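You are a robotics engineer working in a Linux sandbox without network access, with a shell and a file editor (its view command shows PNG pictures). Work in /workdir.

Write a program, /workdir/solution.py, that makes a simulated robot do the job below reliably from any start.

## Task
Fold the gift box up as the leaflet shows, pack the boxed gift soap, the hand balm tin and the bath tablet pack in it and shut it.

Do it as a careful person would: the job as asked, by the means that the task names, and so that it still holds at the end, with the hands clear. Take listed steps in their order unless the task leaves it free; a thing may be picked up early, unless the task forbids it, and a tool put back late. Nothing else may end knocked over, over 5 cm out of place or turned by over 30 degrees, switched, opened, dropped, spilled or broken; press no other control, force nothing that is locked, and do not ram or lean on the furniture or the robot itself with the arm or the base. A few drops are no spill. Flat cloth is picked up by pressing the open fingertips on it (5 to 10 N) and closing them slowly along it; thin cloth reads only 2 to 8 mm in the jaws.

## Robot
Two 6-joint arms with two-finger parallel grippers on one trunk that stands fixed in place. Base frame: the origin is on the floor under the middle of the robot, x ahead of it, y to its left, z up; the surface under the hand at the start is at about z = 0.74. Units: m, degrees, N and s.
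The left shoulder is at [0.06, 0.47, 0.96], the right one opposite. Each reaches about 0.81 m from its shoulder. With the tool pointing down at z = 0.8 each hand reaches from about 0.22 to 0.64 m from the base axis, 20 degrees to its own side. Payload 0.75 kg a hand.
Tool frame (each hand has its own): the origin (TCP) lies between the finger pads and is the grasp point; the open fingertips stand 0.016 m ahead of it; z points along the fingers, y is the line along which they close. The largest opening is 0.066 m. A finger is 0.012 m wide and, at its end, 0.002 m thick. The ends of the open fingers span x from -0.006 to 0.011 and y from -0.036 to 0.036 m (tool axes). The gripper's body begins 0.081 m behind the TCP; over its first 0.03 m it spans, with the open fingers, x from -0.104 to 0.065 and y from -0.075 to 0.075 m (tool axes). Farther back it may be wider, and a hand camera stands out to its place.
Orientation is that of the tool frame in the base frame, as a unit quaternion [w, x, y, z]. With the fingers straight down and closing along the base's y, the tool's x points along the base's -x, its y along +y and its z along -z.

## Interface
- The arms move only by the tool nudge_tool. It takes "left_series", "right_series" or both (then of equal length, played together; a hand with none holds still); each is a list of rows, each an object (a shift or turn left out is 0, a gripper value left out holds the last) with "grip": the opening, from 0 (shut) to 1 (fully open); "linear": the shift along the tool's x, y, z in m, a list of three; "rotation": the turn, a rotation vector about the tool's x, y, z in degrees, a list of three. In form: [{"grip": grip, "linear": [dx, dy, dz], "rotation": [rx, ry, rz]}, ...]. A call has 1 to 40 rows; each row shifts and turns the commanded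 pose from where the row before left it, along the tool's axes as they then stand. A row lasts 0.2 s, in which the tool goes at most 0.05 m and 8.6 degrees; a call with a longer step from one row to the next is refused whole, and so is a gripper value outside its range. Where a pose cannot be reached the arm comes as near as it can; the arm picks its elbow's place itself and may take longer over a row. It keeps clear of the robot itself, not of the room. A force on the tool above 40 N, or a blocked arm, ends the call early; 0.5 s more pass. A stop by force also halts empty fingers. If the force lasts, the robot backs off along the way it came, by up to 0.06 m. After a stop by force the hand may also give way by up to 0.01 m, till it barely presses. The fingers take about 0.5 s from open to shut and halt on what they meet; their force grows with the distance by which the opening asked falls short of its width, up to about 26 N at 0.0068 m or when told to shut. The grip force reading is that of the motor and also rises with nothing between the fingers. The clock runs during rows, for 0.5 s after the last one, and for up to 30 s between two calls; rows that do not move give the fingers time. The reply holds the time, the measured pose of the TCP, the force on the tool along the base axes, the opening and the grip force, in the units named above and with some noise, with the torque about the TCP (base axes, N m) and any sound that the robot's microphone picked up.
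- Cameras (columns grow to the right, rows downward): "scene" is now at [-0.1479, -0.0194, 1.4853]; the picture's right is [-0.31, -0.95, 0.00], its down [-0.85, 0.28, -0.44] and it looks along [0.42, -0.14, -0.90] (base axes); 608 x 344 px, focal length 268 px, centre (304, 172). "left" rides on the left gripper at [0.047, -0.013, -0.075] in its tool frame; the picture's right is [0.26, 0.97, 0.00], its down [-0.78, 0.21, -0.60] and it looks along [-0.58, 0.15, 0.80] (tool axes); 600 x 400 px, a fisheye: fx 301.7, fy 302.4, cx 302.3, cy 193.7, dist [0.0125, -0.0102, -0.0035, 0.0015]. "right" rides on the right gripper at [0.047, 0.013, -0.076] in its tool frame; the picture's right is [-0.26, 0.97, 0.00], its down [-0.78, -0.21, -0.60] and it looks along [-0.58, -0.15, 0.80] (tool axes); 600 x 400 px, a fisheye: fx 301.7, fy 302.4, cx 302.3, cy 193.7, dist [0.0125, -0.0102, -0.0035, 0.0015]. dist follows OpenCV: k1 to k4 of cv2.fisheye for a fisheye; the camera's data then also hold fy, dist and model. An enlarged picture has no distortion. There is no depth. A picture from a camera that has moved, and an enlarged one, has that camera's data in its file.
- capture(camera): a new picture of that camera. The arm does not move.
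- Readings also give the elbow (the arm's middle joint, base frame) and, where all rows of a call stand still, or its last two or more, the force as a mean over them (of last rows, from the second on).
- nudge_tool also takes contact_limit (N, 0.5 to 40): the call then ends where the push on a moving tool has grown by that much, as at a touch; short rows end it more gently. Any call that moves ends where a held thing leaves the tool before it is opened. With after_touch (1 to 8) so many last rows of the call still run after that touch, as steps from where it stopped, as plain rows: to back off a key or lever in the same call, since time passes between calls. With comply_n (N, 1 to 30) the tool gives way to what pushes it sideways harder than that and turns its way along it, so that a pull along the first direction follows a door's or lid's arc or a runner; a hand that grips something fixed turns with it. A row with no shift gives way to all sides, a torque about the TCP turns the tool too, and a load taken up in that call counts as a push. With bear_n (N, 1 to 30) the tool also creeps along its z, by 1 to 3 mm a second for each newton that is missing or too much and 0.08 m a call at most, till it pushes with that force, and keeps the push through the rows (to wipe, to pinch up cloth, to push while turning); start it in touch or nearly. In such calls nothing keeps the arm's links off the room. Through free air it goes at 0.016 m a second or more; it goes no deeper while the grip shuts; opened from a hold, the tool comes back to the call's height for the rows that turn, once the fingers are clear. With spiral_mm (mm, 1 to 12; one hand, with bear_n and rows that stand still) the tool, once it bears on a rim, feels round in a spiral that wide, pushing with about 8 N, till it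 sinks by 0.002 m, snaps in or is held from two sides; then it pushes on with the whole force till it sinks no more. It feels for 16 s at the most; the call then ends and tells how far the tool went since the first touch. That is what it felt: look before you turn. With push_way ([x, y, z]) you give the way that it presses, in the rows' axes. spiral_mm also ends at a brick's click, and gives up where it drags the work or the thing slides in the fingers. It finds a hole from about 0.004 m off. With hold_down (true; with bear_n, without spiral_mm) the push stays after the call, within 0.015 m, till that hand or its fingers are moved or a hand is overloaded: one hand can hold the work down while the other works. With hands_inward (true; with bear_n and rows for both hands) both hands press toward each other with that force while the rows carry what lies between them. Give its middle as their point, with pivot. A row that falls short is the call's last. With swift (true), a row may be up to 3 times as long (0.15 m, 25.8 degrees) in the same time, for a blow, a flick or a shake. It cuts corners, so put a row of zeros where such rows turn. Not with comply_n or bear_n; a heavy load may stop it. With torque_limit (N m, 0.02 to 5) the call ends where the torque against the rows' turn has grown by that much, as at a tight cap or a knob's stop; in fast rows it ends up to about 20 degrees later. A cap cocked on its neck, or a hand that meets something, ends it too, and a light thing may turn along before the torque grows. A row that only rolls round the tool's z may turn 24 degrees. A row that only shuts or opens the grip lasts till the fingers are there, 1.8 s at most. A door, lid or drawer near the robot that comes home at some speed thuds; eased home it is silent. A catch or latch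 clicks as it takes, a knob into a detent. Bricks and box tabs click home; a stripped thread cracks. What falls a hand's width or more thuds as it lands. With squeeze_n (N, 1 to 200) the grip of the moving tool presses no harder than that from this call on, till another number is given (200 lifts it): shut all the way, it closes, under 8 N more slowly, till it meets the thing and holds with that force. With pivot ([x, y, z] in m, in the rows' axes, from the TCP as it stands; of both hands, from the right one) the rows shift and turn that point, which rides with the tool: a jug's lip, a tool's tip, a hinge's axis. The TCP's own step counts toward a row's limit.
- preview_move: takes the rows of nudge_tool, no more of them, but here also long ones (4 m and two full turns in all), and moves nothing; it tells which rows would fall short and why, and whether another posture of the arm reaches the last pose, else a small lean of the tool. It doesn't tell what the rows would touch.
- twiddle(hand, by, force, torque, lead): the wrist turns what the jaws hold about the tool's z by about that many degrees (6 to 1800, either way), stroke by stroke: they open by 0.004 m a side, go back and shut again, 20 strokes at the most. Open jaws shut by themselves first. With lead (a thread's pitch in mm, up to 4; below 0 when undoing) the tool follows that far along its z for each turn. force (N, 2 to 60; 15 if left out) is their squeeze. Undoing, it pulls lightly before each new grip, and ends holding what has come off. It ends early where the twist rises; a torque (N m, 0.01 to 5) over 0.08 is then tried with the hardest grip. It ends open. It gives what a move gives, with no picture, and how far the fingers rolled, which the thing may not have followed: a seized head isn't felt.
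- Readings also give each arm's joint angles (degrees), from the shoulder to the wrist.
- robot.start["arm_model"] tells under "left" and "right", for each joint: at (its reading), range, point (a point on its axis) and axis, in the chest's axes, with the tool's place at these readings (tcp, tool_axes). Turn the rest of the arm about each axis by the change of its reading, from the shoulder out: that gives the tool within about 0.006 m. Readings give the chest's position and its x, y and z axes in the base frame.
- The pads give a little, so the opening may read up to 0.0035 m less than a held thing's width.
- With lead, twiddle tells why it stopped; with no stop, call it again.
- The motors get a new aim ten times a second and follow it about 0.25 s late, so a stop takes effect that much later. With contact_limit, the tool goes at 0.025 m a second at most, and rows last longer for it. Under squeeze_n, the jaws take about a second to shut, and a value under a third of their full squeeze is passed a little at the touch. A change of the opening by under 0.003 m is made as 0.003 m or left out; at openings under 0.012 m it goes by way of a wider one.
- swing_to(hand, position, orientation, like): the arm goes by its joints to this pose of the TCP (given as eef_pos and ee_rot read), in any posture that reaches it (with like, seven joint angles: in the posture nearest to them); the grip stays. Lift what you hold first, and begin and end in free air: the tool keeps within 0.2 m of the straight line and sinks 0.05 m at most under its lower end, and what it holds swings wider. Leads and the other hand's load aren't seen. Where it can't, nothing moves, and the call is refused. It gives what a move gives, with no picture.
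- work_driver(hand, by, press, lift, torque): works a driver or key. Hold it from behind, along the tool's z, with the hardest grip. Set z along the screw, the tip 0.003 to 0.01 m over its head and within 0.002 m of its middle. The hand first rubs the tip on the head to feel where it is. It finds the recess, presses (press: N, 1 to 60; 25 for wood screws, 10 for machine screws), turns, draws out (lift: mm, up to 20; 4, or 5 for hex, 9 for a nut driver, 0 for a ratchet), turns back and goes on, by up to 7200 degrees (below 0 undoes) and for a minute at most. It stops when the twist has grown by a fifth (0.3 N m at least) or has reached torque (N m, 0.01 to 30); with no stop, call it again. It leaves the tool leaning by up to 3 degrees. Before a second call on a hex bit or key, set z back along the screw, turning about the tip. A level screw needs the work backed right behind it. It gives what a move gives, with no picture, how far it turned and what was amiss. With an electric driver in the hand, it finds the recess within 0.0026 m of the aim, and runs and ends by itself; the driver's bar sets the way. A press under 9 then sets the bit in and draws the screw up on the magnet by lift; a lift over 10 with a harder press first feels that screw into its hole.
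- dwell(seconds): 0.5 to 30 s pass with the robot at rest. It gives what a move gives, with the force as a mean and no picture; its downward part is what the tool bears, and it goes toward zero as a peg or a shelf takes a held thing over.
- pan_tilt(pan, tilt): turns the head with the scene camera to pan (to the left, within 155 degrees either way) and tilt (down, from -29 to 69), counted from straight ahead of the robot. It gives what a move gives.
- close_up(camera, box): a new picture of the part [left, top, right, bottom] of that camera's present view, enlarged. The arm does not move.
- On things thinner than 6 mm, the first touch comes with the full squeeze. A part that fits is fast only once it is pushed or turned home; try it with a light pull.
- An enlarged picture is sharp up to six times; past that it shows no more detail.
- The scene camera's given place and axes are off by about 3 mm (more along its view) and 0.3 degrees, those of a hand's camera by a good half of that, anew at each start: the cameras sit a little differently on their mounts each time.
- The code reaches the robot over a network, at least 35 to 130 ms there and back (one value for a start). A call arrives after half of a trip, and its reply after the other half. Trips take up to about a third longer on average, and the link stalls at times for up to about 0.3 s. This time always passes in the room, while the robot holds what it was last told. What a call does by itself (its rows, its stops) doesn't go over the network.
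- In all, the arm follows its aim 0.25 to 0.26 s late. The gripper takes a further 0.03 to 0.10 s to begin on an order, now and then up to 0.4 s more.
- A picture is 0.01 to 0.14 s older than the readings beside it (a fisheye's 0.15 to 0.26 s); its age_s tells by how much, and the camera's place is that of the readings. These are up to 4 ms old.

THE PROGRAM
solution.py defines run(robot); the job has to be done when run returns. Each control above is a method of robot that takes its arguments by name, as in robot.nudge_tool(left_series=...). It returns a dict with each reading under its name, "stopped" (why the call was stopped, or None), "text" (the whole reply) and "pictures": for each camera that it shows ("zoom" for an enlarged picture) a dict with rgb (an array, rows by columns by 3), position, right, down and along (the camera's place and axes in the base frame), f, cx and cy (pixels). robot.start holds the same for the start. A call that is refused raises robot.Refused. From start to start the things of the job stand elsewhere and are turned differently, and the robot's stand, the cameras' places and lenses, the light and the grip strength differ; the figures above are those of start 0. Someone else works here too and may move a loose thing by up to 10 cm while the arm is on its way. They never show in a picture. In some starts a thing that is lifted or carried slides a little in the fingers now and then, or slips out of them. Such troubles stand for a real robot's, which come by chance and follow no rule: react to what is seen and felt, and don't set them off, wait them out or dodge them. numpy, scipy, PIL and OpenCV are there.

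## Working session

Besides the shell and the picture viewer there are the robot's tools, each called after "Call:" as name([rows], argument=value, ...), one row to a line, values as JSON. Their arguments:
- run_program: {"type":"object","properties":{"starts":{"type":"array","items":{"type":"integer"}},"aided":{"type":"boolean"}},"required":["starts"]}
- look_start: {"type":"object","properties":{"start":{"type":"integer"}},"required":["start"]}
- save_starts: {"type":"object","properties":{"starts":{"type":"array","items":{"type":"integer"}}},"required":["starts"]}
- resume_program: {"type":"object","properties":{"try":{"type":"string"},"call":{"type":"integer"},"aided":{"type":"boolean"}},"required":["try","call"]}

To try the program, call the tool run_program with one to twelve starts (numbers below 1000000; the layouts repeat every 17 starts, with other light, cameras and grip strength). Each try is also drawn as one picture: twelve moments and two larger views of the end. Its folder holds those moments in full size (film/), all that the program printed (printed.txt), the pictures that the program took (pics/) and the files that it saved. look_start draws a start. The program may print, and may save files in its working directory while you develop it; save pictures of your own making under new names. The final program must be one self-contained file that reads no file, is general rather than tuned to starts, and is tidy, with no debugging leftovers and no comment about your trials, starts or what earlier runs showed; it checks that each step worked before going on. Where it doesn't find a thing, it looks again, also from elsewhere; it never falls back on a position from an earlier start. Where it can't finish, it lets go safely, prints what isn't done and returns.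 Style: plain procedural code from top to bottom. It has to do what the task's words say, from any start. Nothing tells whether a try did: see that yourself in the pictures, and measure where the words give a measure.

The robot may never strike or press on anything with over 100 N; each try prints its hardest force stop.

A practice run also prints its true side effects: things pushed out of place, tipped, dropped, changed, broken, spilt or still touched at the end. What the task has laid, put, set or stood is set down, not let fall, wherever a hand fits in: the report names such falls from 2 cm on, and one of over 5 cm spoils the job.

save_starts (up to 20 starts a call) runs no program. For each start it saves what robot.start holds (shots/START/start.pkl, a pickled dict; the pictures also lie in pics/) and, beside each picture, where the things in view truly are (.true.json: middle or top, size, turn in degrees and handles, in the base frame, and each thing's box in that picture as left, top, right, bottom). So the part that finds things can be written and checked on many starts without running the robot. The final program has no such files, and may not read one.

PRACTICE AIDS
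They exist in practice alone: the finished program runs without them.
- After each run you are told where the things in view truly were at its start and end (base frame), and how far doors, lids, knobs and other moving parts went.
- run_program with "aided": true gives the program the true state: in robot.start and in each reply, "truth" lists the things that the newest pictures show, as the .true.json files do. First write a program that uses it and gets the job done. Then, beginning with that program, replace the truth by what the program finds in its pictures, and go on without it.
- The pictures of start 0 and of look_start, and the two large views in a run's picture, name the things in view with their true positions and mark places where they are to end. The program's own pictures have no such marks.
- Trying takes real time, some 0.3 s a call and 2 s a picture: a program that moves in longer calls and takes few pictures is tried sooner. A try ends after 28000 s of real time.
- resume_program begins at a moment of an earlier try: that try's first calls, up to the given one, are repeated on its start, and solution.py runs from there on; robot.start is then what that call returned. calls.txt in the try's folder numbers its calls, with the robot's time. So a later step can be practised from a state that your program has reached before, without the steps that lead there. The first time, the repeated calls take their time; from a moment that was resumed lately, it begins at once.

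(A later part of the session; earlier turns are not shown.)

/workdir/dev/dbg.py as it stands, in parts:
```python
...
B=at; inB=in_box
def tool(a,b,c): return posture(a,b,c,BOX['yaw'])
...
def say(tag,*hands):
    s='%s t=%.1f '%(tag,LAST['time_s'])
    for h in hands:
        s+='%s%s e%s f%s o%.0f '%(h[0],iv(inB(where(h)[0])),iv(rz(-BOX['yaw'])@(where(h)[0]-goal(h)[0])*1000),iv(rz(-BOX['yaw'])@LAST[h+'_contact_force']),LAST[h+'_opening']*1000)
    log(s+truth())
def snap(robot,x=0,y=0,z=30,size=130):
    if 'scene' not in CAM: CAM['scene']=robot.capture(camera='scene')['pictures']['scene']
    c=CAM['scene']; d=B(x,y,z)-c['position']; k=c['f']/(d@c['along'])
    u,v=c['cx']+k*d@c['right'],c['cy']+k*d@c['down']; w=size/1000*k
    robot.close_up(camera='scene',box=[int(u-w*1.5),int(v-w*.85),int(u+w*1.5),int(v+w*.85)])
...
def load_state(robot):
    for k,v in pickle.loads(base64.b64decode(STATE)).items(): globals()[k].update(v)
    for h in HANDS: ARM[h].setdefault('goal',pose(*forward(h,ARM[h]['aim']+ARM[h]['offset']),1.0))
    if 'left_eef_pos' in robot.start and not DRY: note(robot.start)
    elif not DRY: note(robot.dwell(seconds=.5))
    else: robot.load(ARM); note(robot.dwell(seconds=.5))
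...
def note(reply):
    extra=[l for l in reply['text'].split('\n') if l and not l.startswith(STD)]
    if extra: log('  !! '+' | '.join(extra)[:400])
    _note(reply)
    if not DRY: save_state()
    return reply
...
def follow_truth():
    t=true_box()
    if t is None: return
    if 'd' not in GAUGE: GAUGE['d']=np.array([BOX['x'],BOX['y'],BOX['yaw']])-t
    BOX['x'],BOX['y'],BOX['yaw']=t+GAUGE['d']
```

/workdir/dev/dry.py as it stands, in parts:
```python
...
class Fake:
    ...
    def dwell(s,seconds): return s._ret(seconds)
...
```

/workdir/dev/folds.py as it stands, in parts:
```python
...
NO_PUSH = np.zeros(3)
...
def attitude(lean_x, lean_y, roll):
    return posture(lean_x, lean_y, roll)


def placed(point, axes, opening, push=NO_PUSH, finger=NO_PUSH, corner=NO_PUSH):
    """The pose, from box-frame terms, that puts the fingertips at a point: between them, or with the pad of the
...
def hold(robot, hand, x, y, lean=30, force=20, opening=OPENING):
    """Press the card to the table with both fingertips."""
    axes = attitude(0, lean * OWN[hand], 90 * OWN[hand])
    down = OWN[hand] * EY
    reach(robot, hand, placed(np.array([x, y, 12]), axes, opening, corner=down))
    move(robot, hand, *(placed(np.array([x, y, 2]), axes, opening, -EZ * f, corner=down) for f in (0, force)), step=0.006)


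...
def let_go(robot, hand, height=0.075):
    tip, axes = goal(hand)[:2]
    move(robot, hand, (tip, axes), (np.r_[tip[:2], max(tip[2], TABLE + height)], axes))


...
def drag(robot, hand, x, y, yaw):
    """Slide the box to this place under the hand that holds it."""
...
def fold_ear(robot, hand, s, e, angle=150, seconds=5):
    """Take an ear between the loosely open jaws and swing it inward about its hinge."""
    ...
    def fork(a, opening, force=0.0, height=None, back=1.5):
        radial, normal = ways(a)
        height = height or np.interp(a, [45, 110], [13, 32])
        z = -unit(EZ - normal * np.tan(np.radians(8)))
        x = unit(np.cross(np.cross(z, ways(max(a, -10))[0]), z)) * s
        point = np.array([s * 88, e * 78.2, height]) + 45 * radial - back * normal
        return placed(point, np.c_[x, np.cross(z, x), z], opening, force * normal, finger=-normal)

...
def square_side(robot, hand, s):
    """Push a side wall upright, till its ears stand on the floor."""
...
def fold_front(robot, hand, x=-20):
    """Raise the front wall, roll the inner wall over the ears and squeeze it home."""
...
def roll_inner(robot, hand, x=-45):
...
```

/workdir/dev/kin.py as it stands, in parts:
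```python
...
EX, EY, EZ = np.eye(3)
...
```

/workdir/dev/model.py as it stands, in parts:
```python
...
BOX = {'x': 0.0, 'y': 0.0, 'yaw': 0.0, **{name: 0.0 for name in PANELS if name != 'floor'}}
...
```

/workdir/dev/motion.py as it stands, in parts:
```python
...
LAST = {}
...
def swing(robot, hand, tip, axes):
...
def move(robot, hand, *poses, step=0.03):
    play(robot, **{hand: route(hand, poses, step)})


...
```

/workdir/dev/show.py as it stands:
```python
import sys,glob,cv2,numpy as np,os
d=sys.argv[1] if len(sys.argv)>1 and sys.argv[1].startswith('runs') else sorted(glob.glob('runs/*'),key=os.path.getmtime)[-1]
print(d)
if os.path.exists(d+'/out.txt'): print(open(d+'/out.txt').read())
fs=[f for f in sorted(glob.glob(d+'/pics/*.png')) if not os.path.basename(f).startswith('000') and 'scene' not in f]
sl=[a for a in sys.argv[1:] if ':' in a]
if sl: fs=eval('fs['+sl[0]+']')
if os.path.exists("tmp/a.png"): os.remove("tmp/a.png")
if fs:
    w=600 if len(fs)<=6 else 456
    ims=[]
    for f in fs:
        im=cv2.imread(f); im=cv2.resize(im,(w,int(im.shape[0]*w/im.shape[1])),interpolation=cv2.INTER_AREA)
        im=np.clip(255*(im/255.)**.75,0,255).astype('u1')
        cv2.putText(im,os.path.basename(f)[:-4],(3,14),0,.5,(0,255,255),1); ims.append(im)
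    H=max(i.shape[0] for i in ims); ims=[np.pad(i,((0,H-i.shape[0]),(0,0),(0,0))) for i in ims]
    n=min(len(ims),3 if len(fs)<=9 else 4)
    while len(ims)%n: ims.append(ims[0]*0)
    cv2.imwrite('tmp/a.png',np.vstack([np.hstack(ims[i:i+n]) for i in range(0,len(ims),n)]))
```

Call:
resume_program(try="013_start9", call=31, aided=true)

```text
start 9: the program crashed; ended at 207 s after 76 calls; force stops 0; side effects: gift front is still touched; picture: runs/036_start9/film.png
truly, at the start (base frame, m): gift box middle [0.376, 0.08, 0.741], turned 3.0 degrees; boxed gift soap middle [0.308, -0.243, 0.751], turned 0.0 degrees; gift box inside top [0.376, 0.082, 0.743], turned 3.0 degrees; hand balm tin middle [0.596, -0.162, 0.75], turned -147.0 degrees; bath tablet pack middle [0.437, -0.194, 0.75], turned 147.0 degrees; gift box inner wall middle [0.386, -0.087, 0.741], turned to -0.0 degrees (shut 90.0, open 0.0); gift box left side middle [0.263, 0.073, 0.741], turned to -0.0 degrees (shut 90.0, open 0.0); gift box left front ear middle [0.27, -0.034, 0.741], turned to -0.0 degrees (shut 90.0, open 0.0); gift box wall top middle [0.384, -0.058, 0.741], turned to -0.0 degrees (shut 90.0, open 0.0); gift box left back ear middle [0.257, 0.181, 0.741], turned to 0.0 degrees (shut 90.0, open 0.0); gift box front wall middle [0.383, -0.028, 0.741], turned to -0.0 degrees (shut 90.0, open 0.0); gift box back wall middle [0.37, 0.188, 0.741], turned to -0.0 degrees (shut 90.0, open 0.0); gift box right front ear middle [0.495, -0.021, 0.741], turned to -0.0 degrees (shut 90.0, open 0.0); gift box right side middle [0.489, 0.087, 0.741], turned to -0.0 degrees (shut 90.0, open 0.0); gift box left lid wing middle [0.262, 0.288, 0.741], turned to 0.0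 degrees (shut 90.0, open 0.0); gift box right back ear middle [0.483, 0.194, 0.741], turned to 0.0 degrees (shut 90.0, open 0.0)
truly, at the end (base frame, m): gift box middle [0.378, 0.043, 0.742], turned 2.0 degrees; boxed gift soap middle [0.308, -0.243, 0.751], turned 0.0 degrees; gift box inside top [0.378, 0.044, 0.743], turned 2.0 degrees; hand balm tin middle [0.596, -0.162, 0.75], turned -147.0 degrees; bath tablet pack middle [0.437, -0.194, 0.75], turned 147.0 degrees; gift box front wall middle [0.383, -0.066, 0.741], turned to -0.0 degrees (shut 90.0, open 0.0); gift box wall top middle [0.384, -0.095, 0.741], turned to 0.2 degrees (shut 90.0, open 0.0); gift box inner wall middle [0.385, -0.125, 0.742], turned to -0.0 degrees (shut 90.0, open 0.0); gift box right front ear middle [0.439, -0.035, 0.769], turned to 86.2 degrees (shut 90.0, open 0.0); gift box left back ear middle [0.268, 0.141, 0.766], turned to -35.4 degrees (shut 90.0, open 0.0); gift box left front ear middle [0.321, -0.039, 0.771], turned to 87.7 degrees (shut 90.0, open 0.0); gift box back wall middle [0.374, 0.151, 0.742], turned to -0.0 degrees (shut 90.0, open 0.0); gift box left lid wing middle [0.268, 0.253, 0.742], turned to 0.0 degrees (shut 90.0, open 0.0); gift box left side middle [0.289, 0.039, 0.768], turned to 83.7 degrees (shut 90.0, open 0.0); gift box right side middle [0.466, 0.046, 0.768], turned to 88.5 degrees (shut 90.0, open 0.0); gift box lid middle [0.37, 0.254, 0.742], turned to 0.0 degrees (shut 90.0, open 0.0)
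truly, parts that move: gift box inner wall turns from 90 (shut) to 0 (open) degrees: -0 at the start, -0 to -0 on the way, -0 at the end; gift box left side turns from 90 (shut) to 0 (open) degrees: -0 at the start, -0 to 156.8 on the way, 83.7 at the end; gift box left front ear turns from 90 (shut) to 0 (open) degrees: -0 at the start, -65.2 to 151.1 on the way, 87.7 at the end; gift box wall top turns from 90 (shut) to 0 (open) degrees: -0 at the start, -0 to 0.2 on the way, 0.2 at the end; gift box left back ear turns from 90 (shut) to 0 (open) degrees: 0 at the start, -65.2 to 0 on the way, -35.4 at the end; gift box front wall turns from 90 (shut) to 0 (open) degrees: -0 at the start, -0 to 0.4 on the way, -0 at the end; gift box back wall turns from 90 (shut) to 0 (open) degrees: -0 at the start, -0.8 to 0.9 on the way, -0 at the end; gift box right front ear turns from 90 (shut) to 0 (open) degrees: -0 at the start, -33.8 to 148.2 on the way, 86.2 at the end
Traceback (most recent call last):
  File "solution.py", line 834, in run
    fold_ear(robot,'left',-1,1); follow_truth(); square_side(robot,'left',-1)
    ~~~~~~~~^^^^^^^^^^^^^^^^^^^
  File "solution.py", line 690, in fold_ear
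    reach(robot, hand, fork(start, 48, back=25))
    ~~~~~^^^^^^^^^^^^^^^^^^^^^^^^^^^^^^^^^^^^^^^
  File "solution.py", line 587, in reach
    move(robot, hand, (over, target[1], target[2]), target, step=0.04)
    ~~~~^^^^^^^^^^^^^^^^^^^^^^^^^^^^^^^^^^^^^^^^^^^^^^^^^^^^^^^^^^^^^^
  File "solution.py", line 236, in move
    play(robot, **{hand: route(hand, poses, step)})
    ~~~~^^^^^^^^^^^^^^^^^^^^^^^^^^^^^^^^^^^^^^^^^^^
  File "solution.py", line 202, in play
    q = joints_for(hand, tip, axes)
  File "solution.py", line 169, in joints_for
    raise Trouble('the %s hand cannot reach %s %s' % (hand, np.round(tip, 3).tolist(), q))
<run_path>.Trouble: the left hand cannot reach [0.259, 0.148, 0.756] [ 62.7  27.2 112.7 -11.8  42.2 174. ]
```

```bash
cd /workdir && python3 dev/show.py
```

```text
runs/036_start9
hold t=40.3 r(-31,-28,4) e(-1,1,2) f(-4,-6,21) o50 box=376,80,1 y3 t0
drag force 6.000000000000002
drag t=43.7 r(-31,-28,4) e(-2,-1,2) f(3,3,14) o50 box=359,54,1 y1 t0
nipped -1.7 t=51.8 l(106,56,4) e(-2,1,2) f(18,-4,0) o66 box=358,54,1 y1 t0
rolled t=54.4 l(102,49,9) e(-4,3,0) f(15,0,1) o66 box=356,55,1 y2 t0 R=7
bent t=59.2 l(21,43,37) e(7,-3,8) f(12,-7,7) o66 box=354,56,1 y3 t0 R=140 rb=-8 rf=-8
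insisted 16.0 t=64.6 l(16,45,33) e(2,-1,4) f(9,-6,9) o66 box=353,57,1 y4 t0 R=146 rb=-25 rf=-25
insisted 16.0 t=68.2 l(15,46,32) e(1,0,3) f(9,-4,8) o66 rb=-29 R=147 rf=-29
insisted 16.0 t=71.8 l(14,46,32) e(0,0,2) f(8,-3,8) o66 rb=-34 R=148 rf=-34
free t=75.4 l(76,47,76) e(1,0,1) f(0,-1,-4) o66 R=88 rb=-16 rf=-16
drag force 3.786343370168252
drag t=82.1 r(-36,-34,4) e(5,0,1) f(3,2,19) o51 box=395,53,1 y5 t0
nipped -0.3 t=93.8 l(-109,37,5) e(1,0,1) f(-11,6,4) o66 box=395,54,1 y5 t0 R=87
rolled t=96.4 l(-103,48,6) e(2,1,1) f(-12,13,3) o66 box=397,54,1 y4 t0 L=7
bent t=101.0 l(-19,41,31) e(-6,-5,7) f(-11,7,20) o66 box=398,55,1 y3 t0 L=144 lb=-18 lf=-18
insisted 12.0 t=105.4 l(-15,41,24) e(-2,-5,0) f(-7,0,12) o66 box=398,55,1 y2 t0 L=154 lb=-55 lf=-55
insisted 12.0 t=109.0 l(-14,41,23) e(-1,-5,-1) f(-5,0,9) o66 L=156 lb=-64 lf=-64
insisted 12.0 t=112.6 l(-14,41,23) e(-1,-5,-1) f(-6,1,9) o66 lb=-65 lf=-65
free t=116.0 l(-75,45,76) e(-1,-1,1) f(-1,0,-4) o66 L=93 lb=-36 lf=-36
ear bent t=133.0 r(-68,-31,33) e(0,1,0) f(-7,-12,1) o12 box=399,55,3 y2 t1 B=1 lf=151 L=83
ear free t=142.2 r(-38,-85,71) e(1,-2,-4) f(0,-1,-4) o36 box=399,55,1 y2 t0 B=-0 lf=88
drag force -0.9166797090865388
drag t=148.7 l(2,99,3) e(-6,-1,0) f(-1,-1,12) o66 box=357,38,2 y3 t0
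ear bent t=158.8 r(73,-41,33) e(1,-1,0) f(-7,-8,2) o12 rf=148 R=75
ear free t=168.0 r(47,-83,71) e(0,-1,-4) f(0,0,-4) o36 box=357,38,1 y3 t0 rf=86
ear bent t=185.2 l(72,39,33) e(0,-1,0) f(-6,8,1) o12 box=357,39,2 y3 t0 rb=145 R=73
ear free t=194.4 l(49,82,74) e(2,0,-1) f(-1,1,-4) o36 rb=85
square t=199.0 l(66,26,40) e(0,0,-4) f(13,-11,-4) o41 R=92
squared t=200.2 l(89,28,75) e(3,3,-2) f(1,-3,-4) o40 R=89
drag force 6.000000000000001
drag t=203.4 r(2,-114,3) e(0,3,0) f(-4,0,18) o66 box=378,43,2 y2 t0
```

```bash
cd /workdir && sed -i 's/ways(max(a, -10))/ways(max(a, 2))/' dev/folds.py && cat > dev/e8.py <<'E'
def run(robot):
    load_state(robot); BOX.update(x=.377,y=.043,yaw=2); follow_truth(); GAUGE['ear']={-1:-35}
    drag(robot,'right',.39,.043,0); follow_truth()
    swing(robot,'left',B(-90,120,80),tool(-7,0,90))
    fold_ear(robot,'left',-1,1); follow_truth(); square_side(robot,'left',-1)
    let_go(robot,'right')
    swing(robot,'right',B(0,-170,80),tool(0,-8,180))
    swing(robot,'left',B(20,10,80),tool(0,25,90))
    hold(robot,'left',30,15,25,20,40); follow_truth(); say('ready','left')
    fold_front(robot,'right',-45)
    roll_inner(robot,'right',-45)
    snap(robot)
E
./mk e8 036 203.4
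```

```text
resume 036_start9 call ['106'] 203.4
  NEAR before rolled -80 {'hands': '-2(-11,-1,129)'}
  NEAR before squeezed {'hands': '-2(-11,-3,117)'}
  NEAR before front free {'hands': '-2(-11,-3,117)'}
dry ok: calls 35 pictures 2 time 66
```

Call:
resume_program(try="036_start9", call=106, aided=true)

```text
start 9: the program ran to its end; ended at 278 s after 34 calls; force stops 0; side effects: gift is still touched; gift inner is still touched; picture: runs/037_start9/film.png
truly, at the start (base frame, m): gift box middle [0.376, 0.08, 0.741], turned 3.0 degrees; boxed gift soap middle [0.308, -0.243, 0.751], turned 0.0 degrees; gift box inside top [0.376, 0.082, 0.743], turned 3.0 degrees; hand balm tin middle [0.596, -0.162, 0.75], turned -147.0 degrees; bath tablet pack middle [0.437, -0.194, 0.75], turned 147.0 degrees; gift box inner wall middle [0.386, -0.087, 0.741], turned to -0.0 degrees (shut 90.0, open 0.0); gift box left side middle [0.263, 0.073, 0.741], turned to -0.0 degrees (shut 90.0, open 0.0); gift box left front ear middle [0.27, -0.034, 0.741], turned to -0.0 degrees (shut 90.0, open 0.0); gift box wall top middle [0.384, -0.058, 0.741], turned to -0.0 degrees (shut 90.0, open 0.0); gift box left back ear middle [0.257, 0.181, 0.741], turned to 0.0 degrees (shut 90.0, open 0.0); gift box front wall middle [0.383, -0.028, 0.741], turned to -0.0 degrees (shut 90.0, open 0.0); gift box back wall middle [0.37, 0.188, 0.741], turned to -0.0 degrees (shut 90.0, open 0.0); gift box right front ear middle [0.495, -0.021, 0.741], turned to -0.0 degrees (shut 90.0, open 0.0); gift box right side middle [0.489, 0.087, 0.741], turned to -0.0 degrees (shut 90.0, open 0.0); gift box left lid wing middle [0.262, 0.288, 0.741], turned to 0.0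 degrees (shut 90.0, open 0.0); gift box right back ear middle [0.483, 0.194, 0.741], turned to 0.0 degrees (shut 90.0, open 0.0)
truly, at the end (base frame, m): gift box middle [0.391, 0.043, 0.741], turned 1.0 degrees; boxed gift soap middle [0.308, -0.243, 0.751], turned 0.0 degrees; gift box inside top [0.391, 0.044, 0.743], turned 1.0 degrees; hand balm tin middle [0.596, -0.162, 0.75], turned -147.0 degrees; bath tablet pack middle [0.437, -0.194, 0.75], turned 147.0 degrees; gift box inner wall middle [0.393, -0.042, 0.804], turned to 36.5 degrees (shut 90.0, open 0.0); gift box right side middle [0.479, 0.045, 0.768], turned to 88.6 degrees (shut 90.0, open 0.0); gift box right back ear middle [0.447, 0.125, 0.769], turned to 84.4 degrees (shut 90.0, open 0.0); gift box wall top middle [0.394, -0.066, 0.789], turned to 59.1 degrees (shut 90.0, open 0.0); gift box left front ear middle [0.337, -0.038, 0.767], turned to 88.6 degrees (shut 90.0, open 0.0); gift box front wall middle [0.394, -0.054, 0.764], turned to 56.9 degrees (shut 90.0, open 0.0); gift box back wall middle [0.389, 0.151, 0.742], turned to 0.0 degrees (shut 90.0, open 0.0); gift box left back ear middle [0.333, 0.121, 0.767], turned to 86.5 degrees (shut 90.0, open 0.0); gift box left side middle [0.306, 0.041, 0.768], turned to 91.4 degrees (shut 90.0, open 0.0); gift box lid middle [0.387, 0.254, 0.742], turned to -0.0 degrees (shut 90.0, open 0.0); gift box right lid wing middle [0.489, 0.259, 0.742], turned to 0.0 degrees (shut 90.0, open 0.0)
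truly, parts that move: gift box inner wall turns from 90 (shut) to 0 (open) degrees: -0 at the start, -0 to 64.6 on the way, 36.5 at the end; gift box left side turns from 90 (shut) to 0 (open) degrees: -0 at the start, -0 to 156.8 on the way, 91.4 at the end; gift box left front ear turns from 90 (shut) to 0 (open) degrees: -0 at the start, -65.2 to 151.1 on the way, 88.6 at the end; gift box wall top turns from 90 (shut) to 0 (open) degrees: -0 at the start, -0 to 96.9 on the way, 59.1 at the end; gift box left back ear turns from 90 (shut) to 0 (open) degrees: 0 at the start, -65.2 to 148.4 on the way, 86.5 at the end; gift box front wall turns from 90 (shut) to 0 (open) degrees: -0 at the start, -0 to 90.5 on the way, 56.9 at the end; gift box back wall turns from 90 (shut) to 0 (open) degrees: -0 at the start, -0.8 to 0.9 on the way, 0 at the end; gift box right front ear turns from 90 (shut) to 0 (open) degrees: -0 at the start, -33.8 to 148.2 on the way, 86.8 at the end
```

```bash
cd /workdir && python3 dev/show.py
```

```text
runs/037_start9
drag force 5.999999999999999
ear bent t=217.7 l(-69,32,34) e(-1,-1,1) f(-3,5,1) o12 box=390,42,2 y2 t1 lb=148 L=78
ear free t=226.9 l(-38,83,74) e(1,1,-1) f(1,0,-4) o36 box=390,42,2 y2 t0 lb=87
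square t=231.7 l(-66,25,45) e(1,0,0) f(-3,3,3) o41 L=92
squared t=232.9 l(-88,24,75) e(-2,-2,-2) f(0,0,-4) o40 
ready t=244.5 l(29,16,2) e(0,2,-1) f(0,0,21) o40 box=391,42,1 y2 t0
nipped 0.2 t=249.3 r(-44,-165,5) e(2,-2,1) f(-6,-13,7) o66 
rolled t=251.9 r(-51,-163,10) e(2,-2,0) f(-8,-13,3) o66 box=391,42,1 y1 t0 I=1 T=1 F=3
wall up t=255.8 r(-54,-40,103) e(2,0,2) f(-5,-11,1) o66 I=7 T=7 lf=90 rf=90 F=90
wall free t=257.4 r(-52,-129,71) e(3,1,1) f(-7,-6,1) o66 I=2 T=2 lf=88 F=43 rf=86
pushed t=264.6 r(-40,-108,78) e(1,1,0) f(-5,-7,0) o50 box=391,43,1 y1 t0 I=3 T=4 R=87 lf=90 F=88 rf=89
rolled 45 t=266.5 r(-39,-79,68) e(1,-3,-1) f(-5,-11,4) o49 T=40 I=12 F=90
rolled 0 t=268.9 r(-38,-65,46) e(2,-2,0) f(-4,-7,6) o47 T=71 I=23 R=88
rolled -45 t=270.7 r(-38,-69,31) e(3,-1,3) f(-3,-4,5) o37 T=97 I=34 F=88 R=90
rolled -80 t=272.8 r(-38,-74,26) e(3,3,5) f(6,12,0) o19 I=63
squeezed t=274.1 r(-38,-73,26) e(3,5,8) f(3,8,5) o19 T=96 I=64
front free t=277.5 r(-41,-80,77) e(-1,-2,-3) f(-1,0,-4) o30 I=36 R=89 T=59 lf=89 F=57 rf=87
```

```bash
cd /workdir && cat > dev/e8.py <<'E'
def run(robot):
    load_state(robot); follow_truth(); hand='right'; x=-45
    def outer(y, z, lean, opening, push=NO_PUSH):
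        return placed(np.array([x, y, z]), attitude(0, -lean, 0), opening, push, finger=-EY)
    move(robot,hand,outer(-84,20,0,30),outer(-84,6,0,32),step=.005); say('low',hand)
    for o in (24,16,0):
        move(robot,hand,outer(-83.5,6,0,o),outer(-83.5,6,0,o)); say('squeeze %d gf %.0f'%(o,LAST['right_grasp_force']),hand)
    note(robot.dwell(seconds=2)); say('dwell gf %.0f'%LAST['right_grasp_force'],hand)
    move(robot,hand,outer(-92,6,0,34),outer(-92,6,0,34),outer(-92,75,0,34)); say('free',hand)
    snap(robot)
E
./mk e8 037 270.7
```

```text
resume 037_start9 call ['134'] 270.7
  NEAR before low {'hands': '-3(-11,8,124)'}
  NEAR before squeeze 24 gf 0 {'hands': '-3(-11,4,115)'}
  NEAR before squeeze 16 gf 0 {'hands': '-3(-11,-8,105)'}
  NEAR before squeeze 0 gf 0 {'hands': '-3(-11,-8,105)'}
  NEAR before free {'hands': '-3(-11,1,128)'}
dry ok: calls 8 pictures 1 time 9
```

```bash
cd /workdir && ls && wc -l dev/*.py && cat mk && cat dev/e8.py && cat dev/motion.py
```

```text
__pycache__
dev
mk
pics
runs
shots
solution.py
start0
tmp
   30 dev/base0.py
   64 dev/dbg.py
   77 dev/dry.py
    6 dev/e1.py
   17 dev/e2.py
   35 dev/e3.py
   22 dev/e4.py
   21 dev/e5.py
   12 dev/e6.py
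   33 dev/e7.py
   10 dev/e8.py
  190 dev/folds.py
  101 dev/kin.py
   11 dev/kin0.py
   86 dev/model.py
  159 dev/motion.py
   33 dev/setup.py
   19 dev/show.py
  175 dev/vision.py
 1101 total
#!/bin/bash
# mk EXP [RUN TIME]
cd /workdir; cat dev/kin.py dev/motion.py dev/model.py dev/vision.py dev/setup.py $(ls dev/track.py dev/folds.py 2>/dev/null) dev/dbg.py dev/$1.py > solution.py
if [ -n "$2" ]; then python3 - $2 $3 <<'P'
import sys,base64,pickle,glob
d=glob.glob('runs/%s*'%sys.argv[1])[0]
if sys.argv[2]=='cal':
    a,b,m,c,g,t=pickle.load(open(d+'/state_cal.pkl','rb')); st=dict(ARM=a,BOX=b,MOUNT=m,CAM=c,ANG=g)
else:
    f=open(d+'/states.pkl','rb'); S=[]
    while f.peek(1): S.append(pickle.load(f))
    t,st=min(S[::-1],key=lambda s:abs(s[0]-float(sys.argv[2])))
open('solution.py','a').write('\nSTATE=%r\n'%base64.b64encode(pickle.dumps(st)))
c=[l.split() for l in open(d+'/calls.txt') if l[0].isdigit()]
print('resume',d[5:],'call',[l[0] for l in c if abs(float(l[1])-t)<.06],t)
P
python3 dev/dry.py 2>&1 | tail -14; else python3 -m py_compile solution.py; fi
def run(robot):
    load_state(robot); follow_truth(); hand='right'; x=-45
    def outer(y, z, lean, opening, push=NO_PUSH):
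        return placed(np.array([x, y, z]), attitude(0, -lean, 0), opening, push, finger=-EY)
    move(robot,hand,outer(-84,20,0,30),outer(-84,6,0,32),step=.005); say('low',hand)
    for o in (24,16,0):
        move(robot,hand,outer(-83.5,6,0,o),outer(-83.5,6,0,o)); say('squeeze %d gf %.0f'%(o,LAST['right_grasp_force']),hand)
    note(robot.dwell(seconds=2)); say('dwell gf %.0f'%LAST['right_grasp_force'],hand)
    move(robot,hand,outer(-92,6,0,34),outer(-92,6,0,34),outer(-92,75,0,34)); say('free',hand)
    snap(robot)


# ---------------------------------------------------------------- moving the arms
FRICTION = np.array([0.29, 0.62, 0.50, 0.15, 0.15, 0.33])    # degrees by which a moving joint trails
STIFFNESS = np.radians([84., 265., 227., 40., 70., 10.4])    # N m for each degree of a joint's give
ROW_SHIFT, ROW_TURN = 0.048, 8.3
TABLE = 0.74
ARM = {hand: {'offset': np.zeros(6), 'drag': np.zeros(6), 'trim': np.zeros(6)} for hand in HANDS}
LAST = {}


class Trouble(Exception):
    pass


def sag(hand, q):
    """Degrees by which gravity pulls each joint past its command."""
    elbow, wrist, _, axes = links(hand, q)
    m = MIRROR[hand]
    out = rz(m * q[0])[:, 0]
    fore = rz(m * q[0]) @ ry(q[1] + q[2] - 90)
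    a, b, c = (elbow - shoulder(hand)) @ out, (wrist - elbow) @ out, 0.1 * axes[:, 2] @ out
    g = np.cross(0.1 * axes[:, 2], -EZ)
    return np.array([0, 2.2 * a + 1.3 * b + 1.35 * c + 0.24, 1.03 * b + 0.57 * c + 0.33,
                     8.3 * m * g @ fore[:, 0], 3.7 * g @ (fore @ rx(m * q[3]))[:, 1], 0])


def note(reply):
    LAST.clear()
    LAST.update(reply)
    for hand in HANDS:
        ARM[hand]['q'] = read_joints(hand, reply)
    return reply


def where(hand):
    """True fingertip and tool axes."""
    return forward(hand, ARM[hand]['q'] + ARM[hand]['offset'])


def pose(tip, axes, grip=None, push=(0, 0, 0)):
    """Where the fingertips are to be, the opening (0 to 1, None keeps it) and the force that they are to exert."""
    return np.array(tip, float), axes, grip, np.array(push, float)


def goal(hand):
    """The pose that the hand was last sent to."""
    return ARM[hand]['goal']


def levers(hand, q):
    """How the fingertip moves with each joint, in m a radian."""
    tip = forward(hand, q)[0]
    return np.array([(forward(hand, q + 0.01 * e)[0] - tip) / np.radians(0.01) for e in np.eye(6)])


def felt(hand):
    """The force that the fingertips exert, judged from how far the joints give."""
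    arm = ARM[hand]
    give = inverse(hand, *arm['command']) + sag(hand, arm['q']) - arm['q'] - 0.7 * FRICTION * arm['drag']
    per_newton = levers(hand, arm['q']) / STIFFNESS[:, None]
    return np.linalg.lstsq(per_newton / FRICTION[:, None], give / FRICTION, rcond=None)[0]


def joints_for(hand, tip, axes):
    q = inverse(hand, tip, axes)
    if q is None or np.any(q < LOW + 1) or np.any(q > HIGH - 1):
        raise Trouble('the %s hand cannot reach %s %s' % (hand, np.round(tip, 3).tolist(), q))
    return q - ARM[hand]['offset']


def swing(robot, hand, tip, axes):
    arm = ARM[hand]
    q = joints_for(hand, tip, axes)
    arm.update(drag=np.sign(q - arm['q']), aim=q, trim=np.zeros(6))
    arm['goal'] = pose(tip, axes, arm['goal'][2] if 'goal' in arm else 1.0)
    command = q - sag(hand, q) + FRICTION * arm['drag']
    tip, axes = arm['command'] = forward(hand, command)
    note(robot.swing_to(hand=hand, position=(tip - TCP_TO_TIP * axes[:, 2]).tolist(), orientation=to_quat(axes),
                        like=np.insert(command, 2, 0.0).tolist()))


def rows_to(hand, tip, axes, count):
    """Rows that take the hand's command to this pose."""
    tip0, axes0 = ARM[hand]['command']
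    shift = (tip - TCP_TO_TIP * axes[:, 2]) - (tip0 - TCP_TO_TIP * axes0[:, 2])
    spin = rotvec(axes0.T @ axes)
    ARM[hand]['command'] = (tip, axes)
    return [{'linear': ((axes0 @ from_rotvec(spin * k / count)).T @ shift / count).tolist(),
             'rotation': (spin / count).tolist(), 'grip': float(goal(hand)[2])} for k in range(count)]


def play(robot, **paths):
    """Follow poses, one a row, leading each joint by its friction, its sag and its give under the push."""
    series = {hand: [] for hand in paths}
    for k in range(max(len(path) for path in paths.values())):
        commands, count = {}, 1
        for hand, path in paths.items():
            arm = ARM[hand]
            tip, axes, grip, push = path[min(k, len(path) - 1)]
            q = joints_for(hand, tip, axes)
            aim = q + (levers(hand, q) @ push / STIFFNESS if push.any() else 0)
            arm['drag'] = np.clip(arm['drag'] + (q - arm['aim']) / 0.1, -1, 1)
            arm['aim'], arm['goal'] = q, (tip, axes, goal(hand)[2] if grip is None else grip, push)
            tip, axes = commands[hand] = forward(hand, aim - sag(hand, q) + FRICTION * arm['drag'] + arm['trim'])
            tip0, axes0 = arm['command']
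            shift = np.linalg.norm(tip - tip0 - TCP_TO_TIP * (axes[:, 2] - axes0[:, 2]))
            count = max(count, int(np.ceil(max(shift / ROW_SHIFT, np.linalg.norm(rotvec(axes0.T @ axes)) / ROW_TURN))))
        for hand in paths:
            series[hand] += rows_to(hand, *commands[hand], count)
    total = len(next(iter(series.values())))
    for first in range(0, total, 40):
        reply = note(robot.nudge_tool(**{hand + '_series': rows[first:first + 40] for hand, rows in series.items()}))
        if reply['stopped']:
            raise Trouble(reply['stopped'])


def line(start, end, step=0.03, spin=7.0):
    """Poses along the straight way between two poses."""
    way = rotvec(start[1].T @ end[1])
    count = max(1, int(np.ceil(max(np.linalg.norm(end[0] - start[0]) / step, np.linalg.norm(way) / spin,
                                   np.linalg.norm((end[3] - start[3]) * [1, 1, 0.4]) / 2.0))))
    return [(start[0] + (end[0] - start[0]) * k / count, start[1] @ from_rotvec(way * k / count), end[2],
             start[3] + (end[3] - start[3]) * k / count) for k in range(1, count + 1)]


def route(hand, poses, step=0.03, spin=7.0):
    path = [goal(hand)]
    for target in poses:
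        path += line(path[-1], pose(*target), step, spin)
    return path[1:]


def move(robot, hand, *poses, step=0.03):
    play(robot, **{hand: route(hand, poses, step)})


def settle(robot, hand, within=0.001):
    """In free air, take out what is left between the hand and its goal."""
    arm = ARM[hand]
    for _ in range(3):
        if np.linalg.norm(where(hand)[0] - goal(hand)[0]) < within:
            break
        miss = arm['aim'] - arm['q']
        arm['trim'] = np.clip(arm['trim'] + np.where(miss * arm['drag'] > 0, miss, 0), -0.4, 0.4)
        arm['drag'] = np.where(np.abs(miss) > 0.08, np.sign(miss), arm['drag'])
        play(robot, **{hand: [goal(hand)]})


def insist(robot, hand, way, most, within=0.0015):
    """Push harder along this way, up to so many newtons, till the fingertips have got to their goal."""
    for _ in range(4):
        tip, axes, grip, push = goal(hand)
        short = (tip - where(hand)[0]) @ way
        if abs(short) < within or (short > 0 and push @ way >= most - 0.1):
            break
        give = np.radians(1) * np.sum((levers(hand, ARM[hand]['q']) @ way) ** 2 / STIFFNESS)
        move(robot, hand, (tip, axes, grip, push + way * min(short / give, most - push @ way)))
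    return goal(hand)[3] @ way
```

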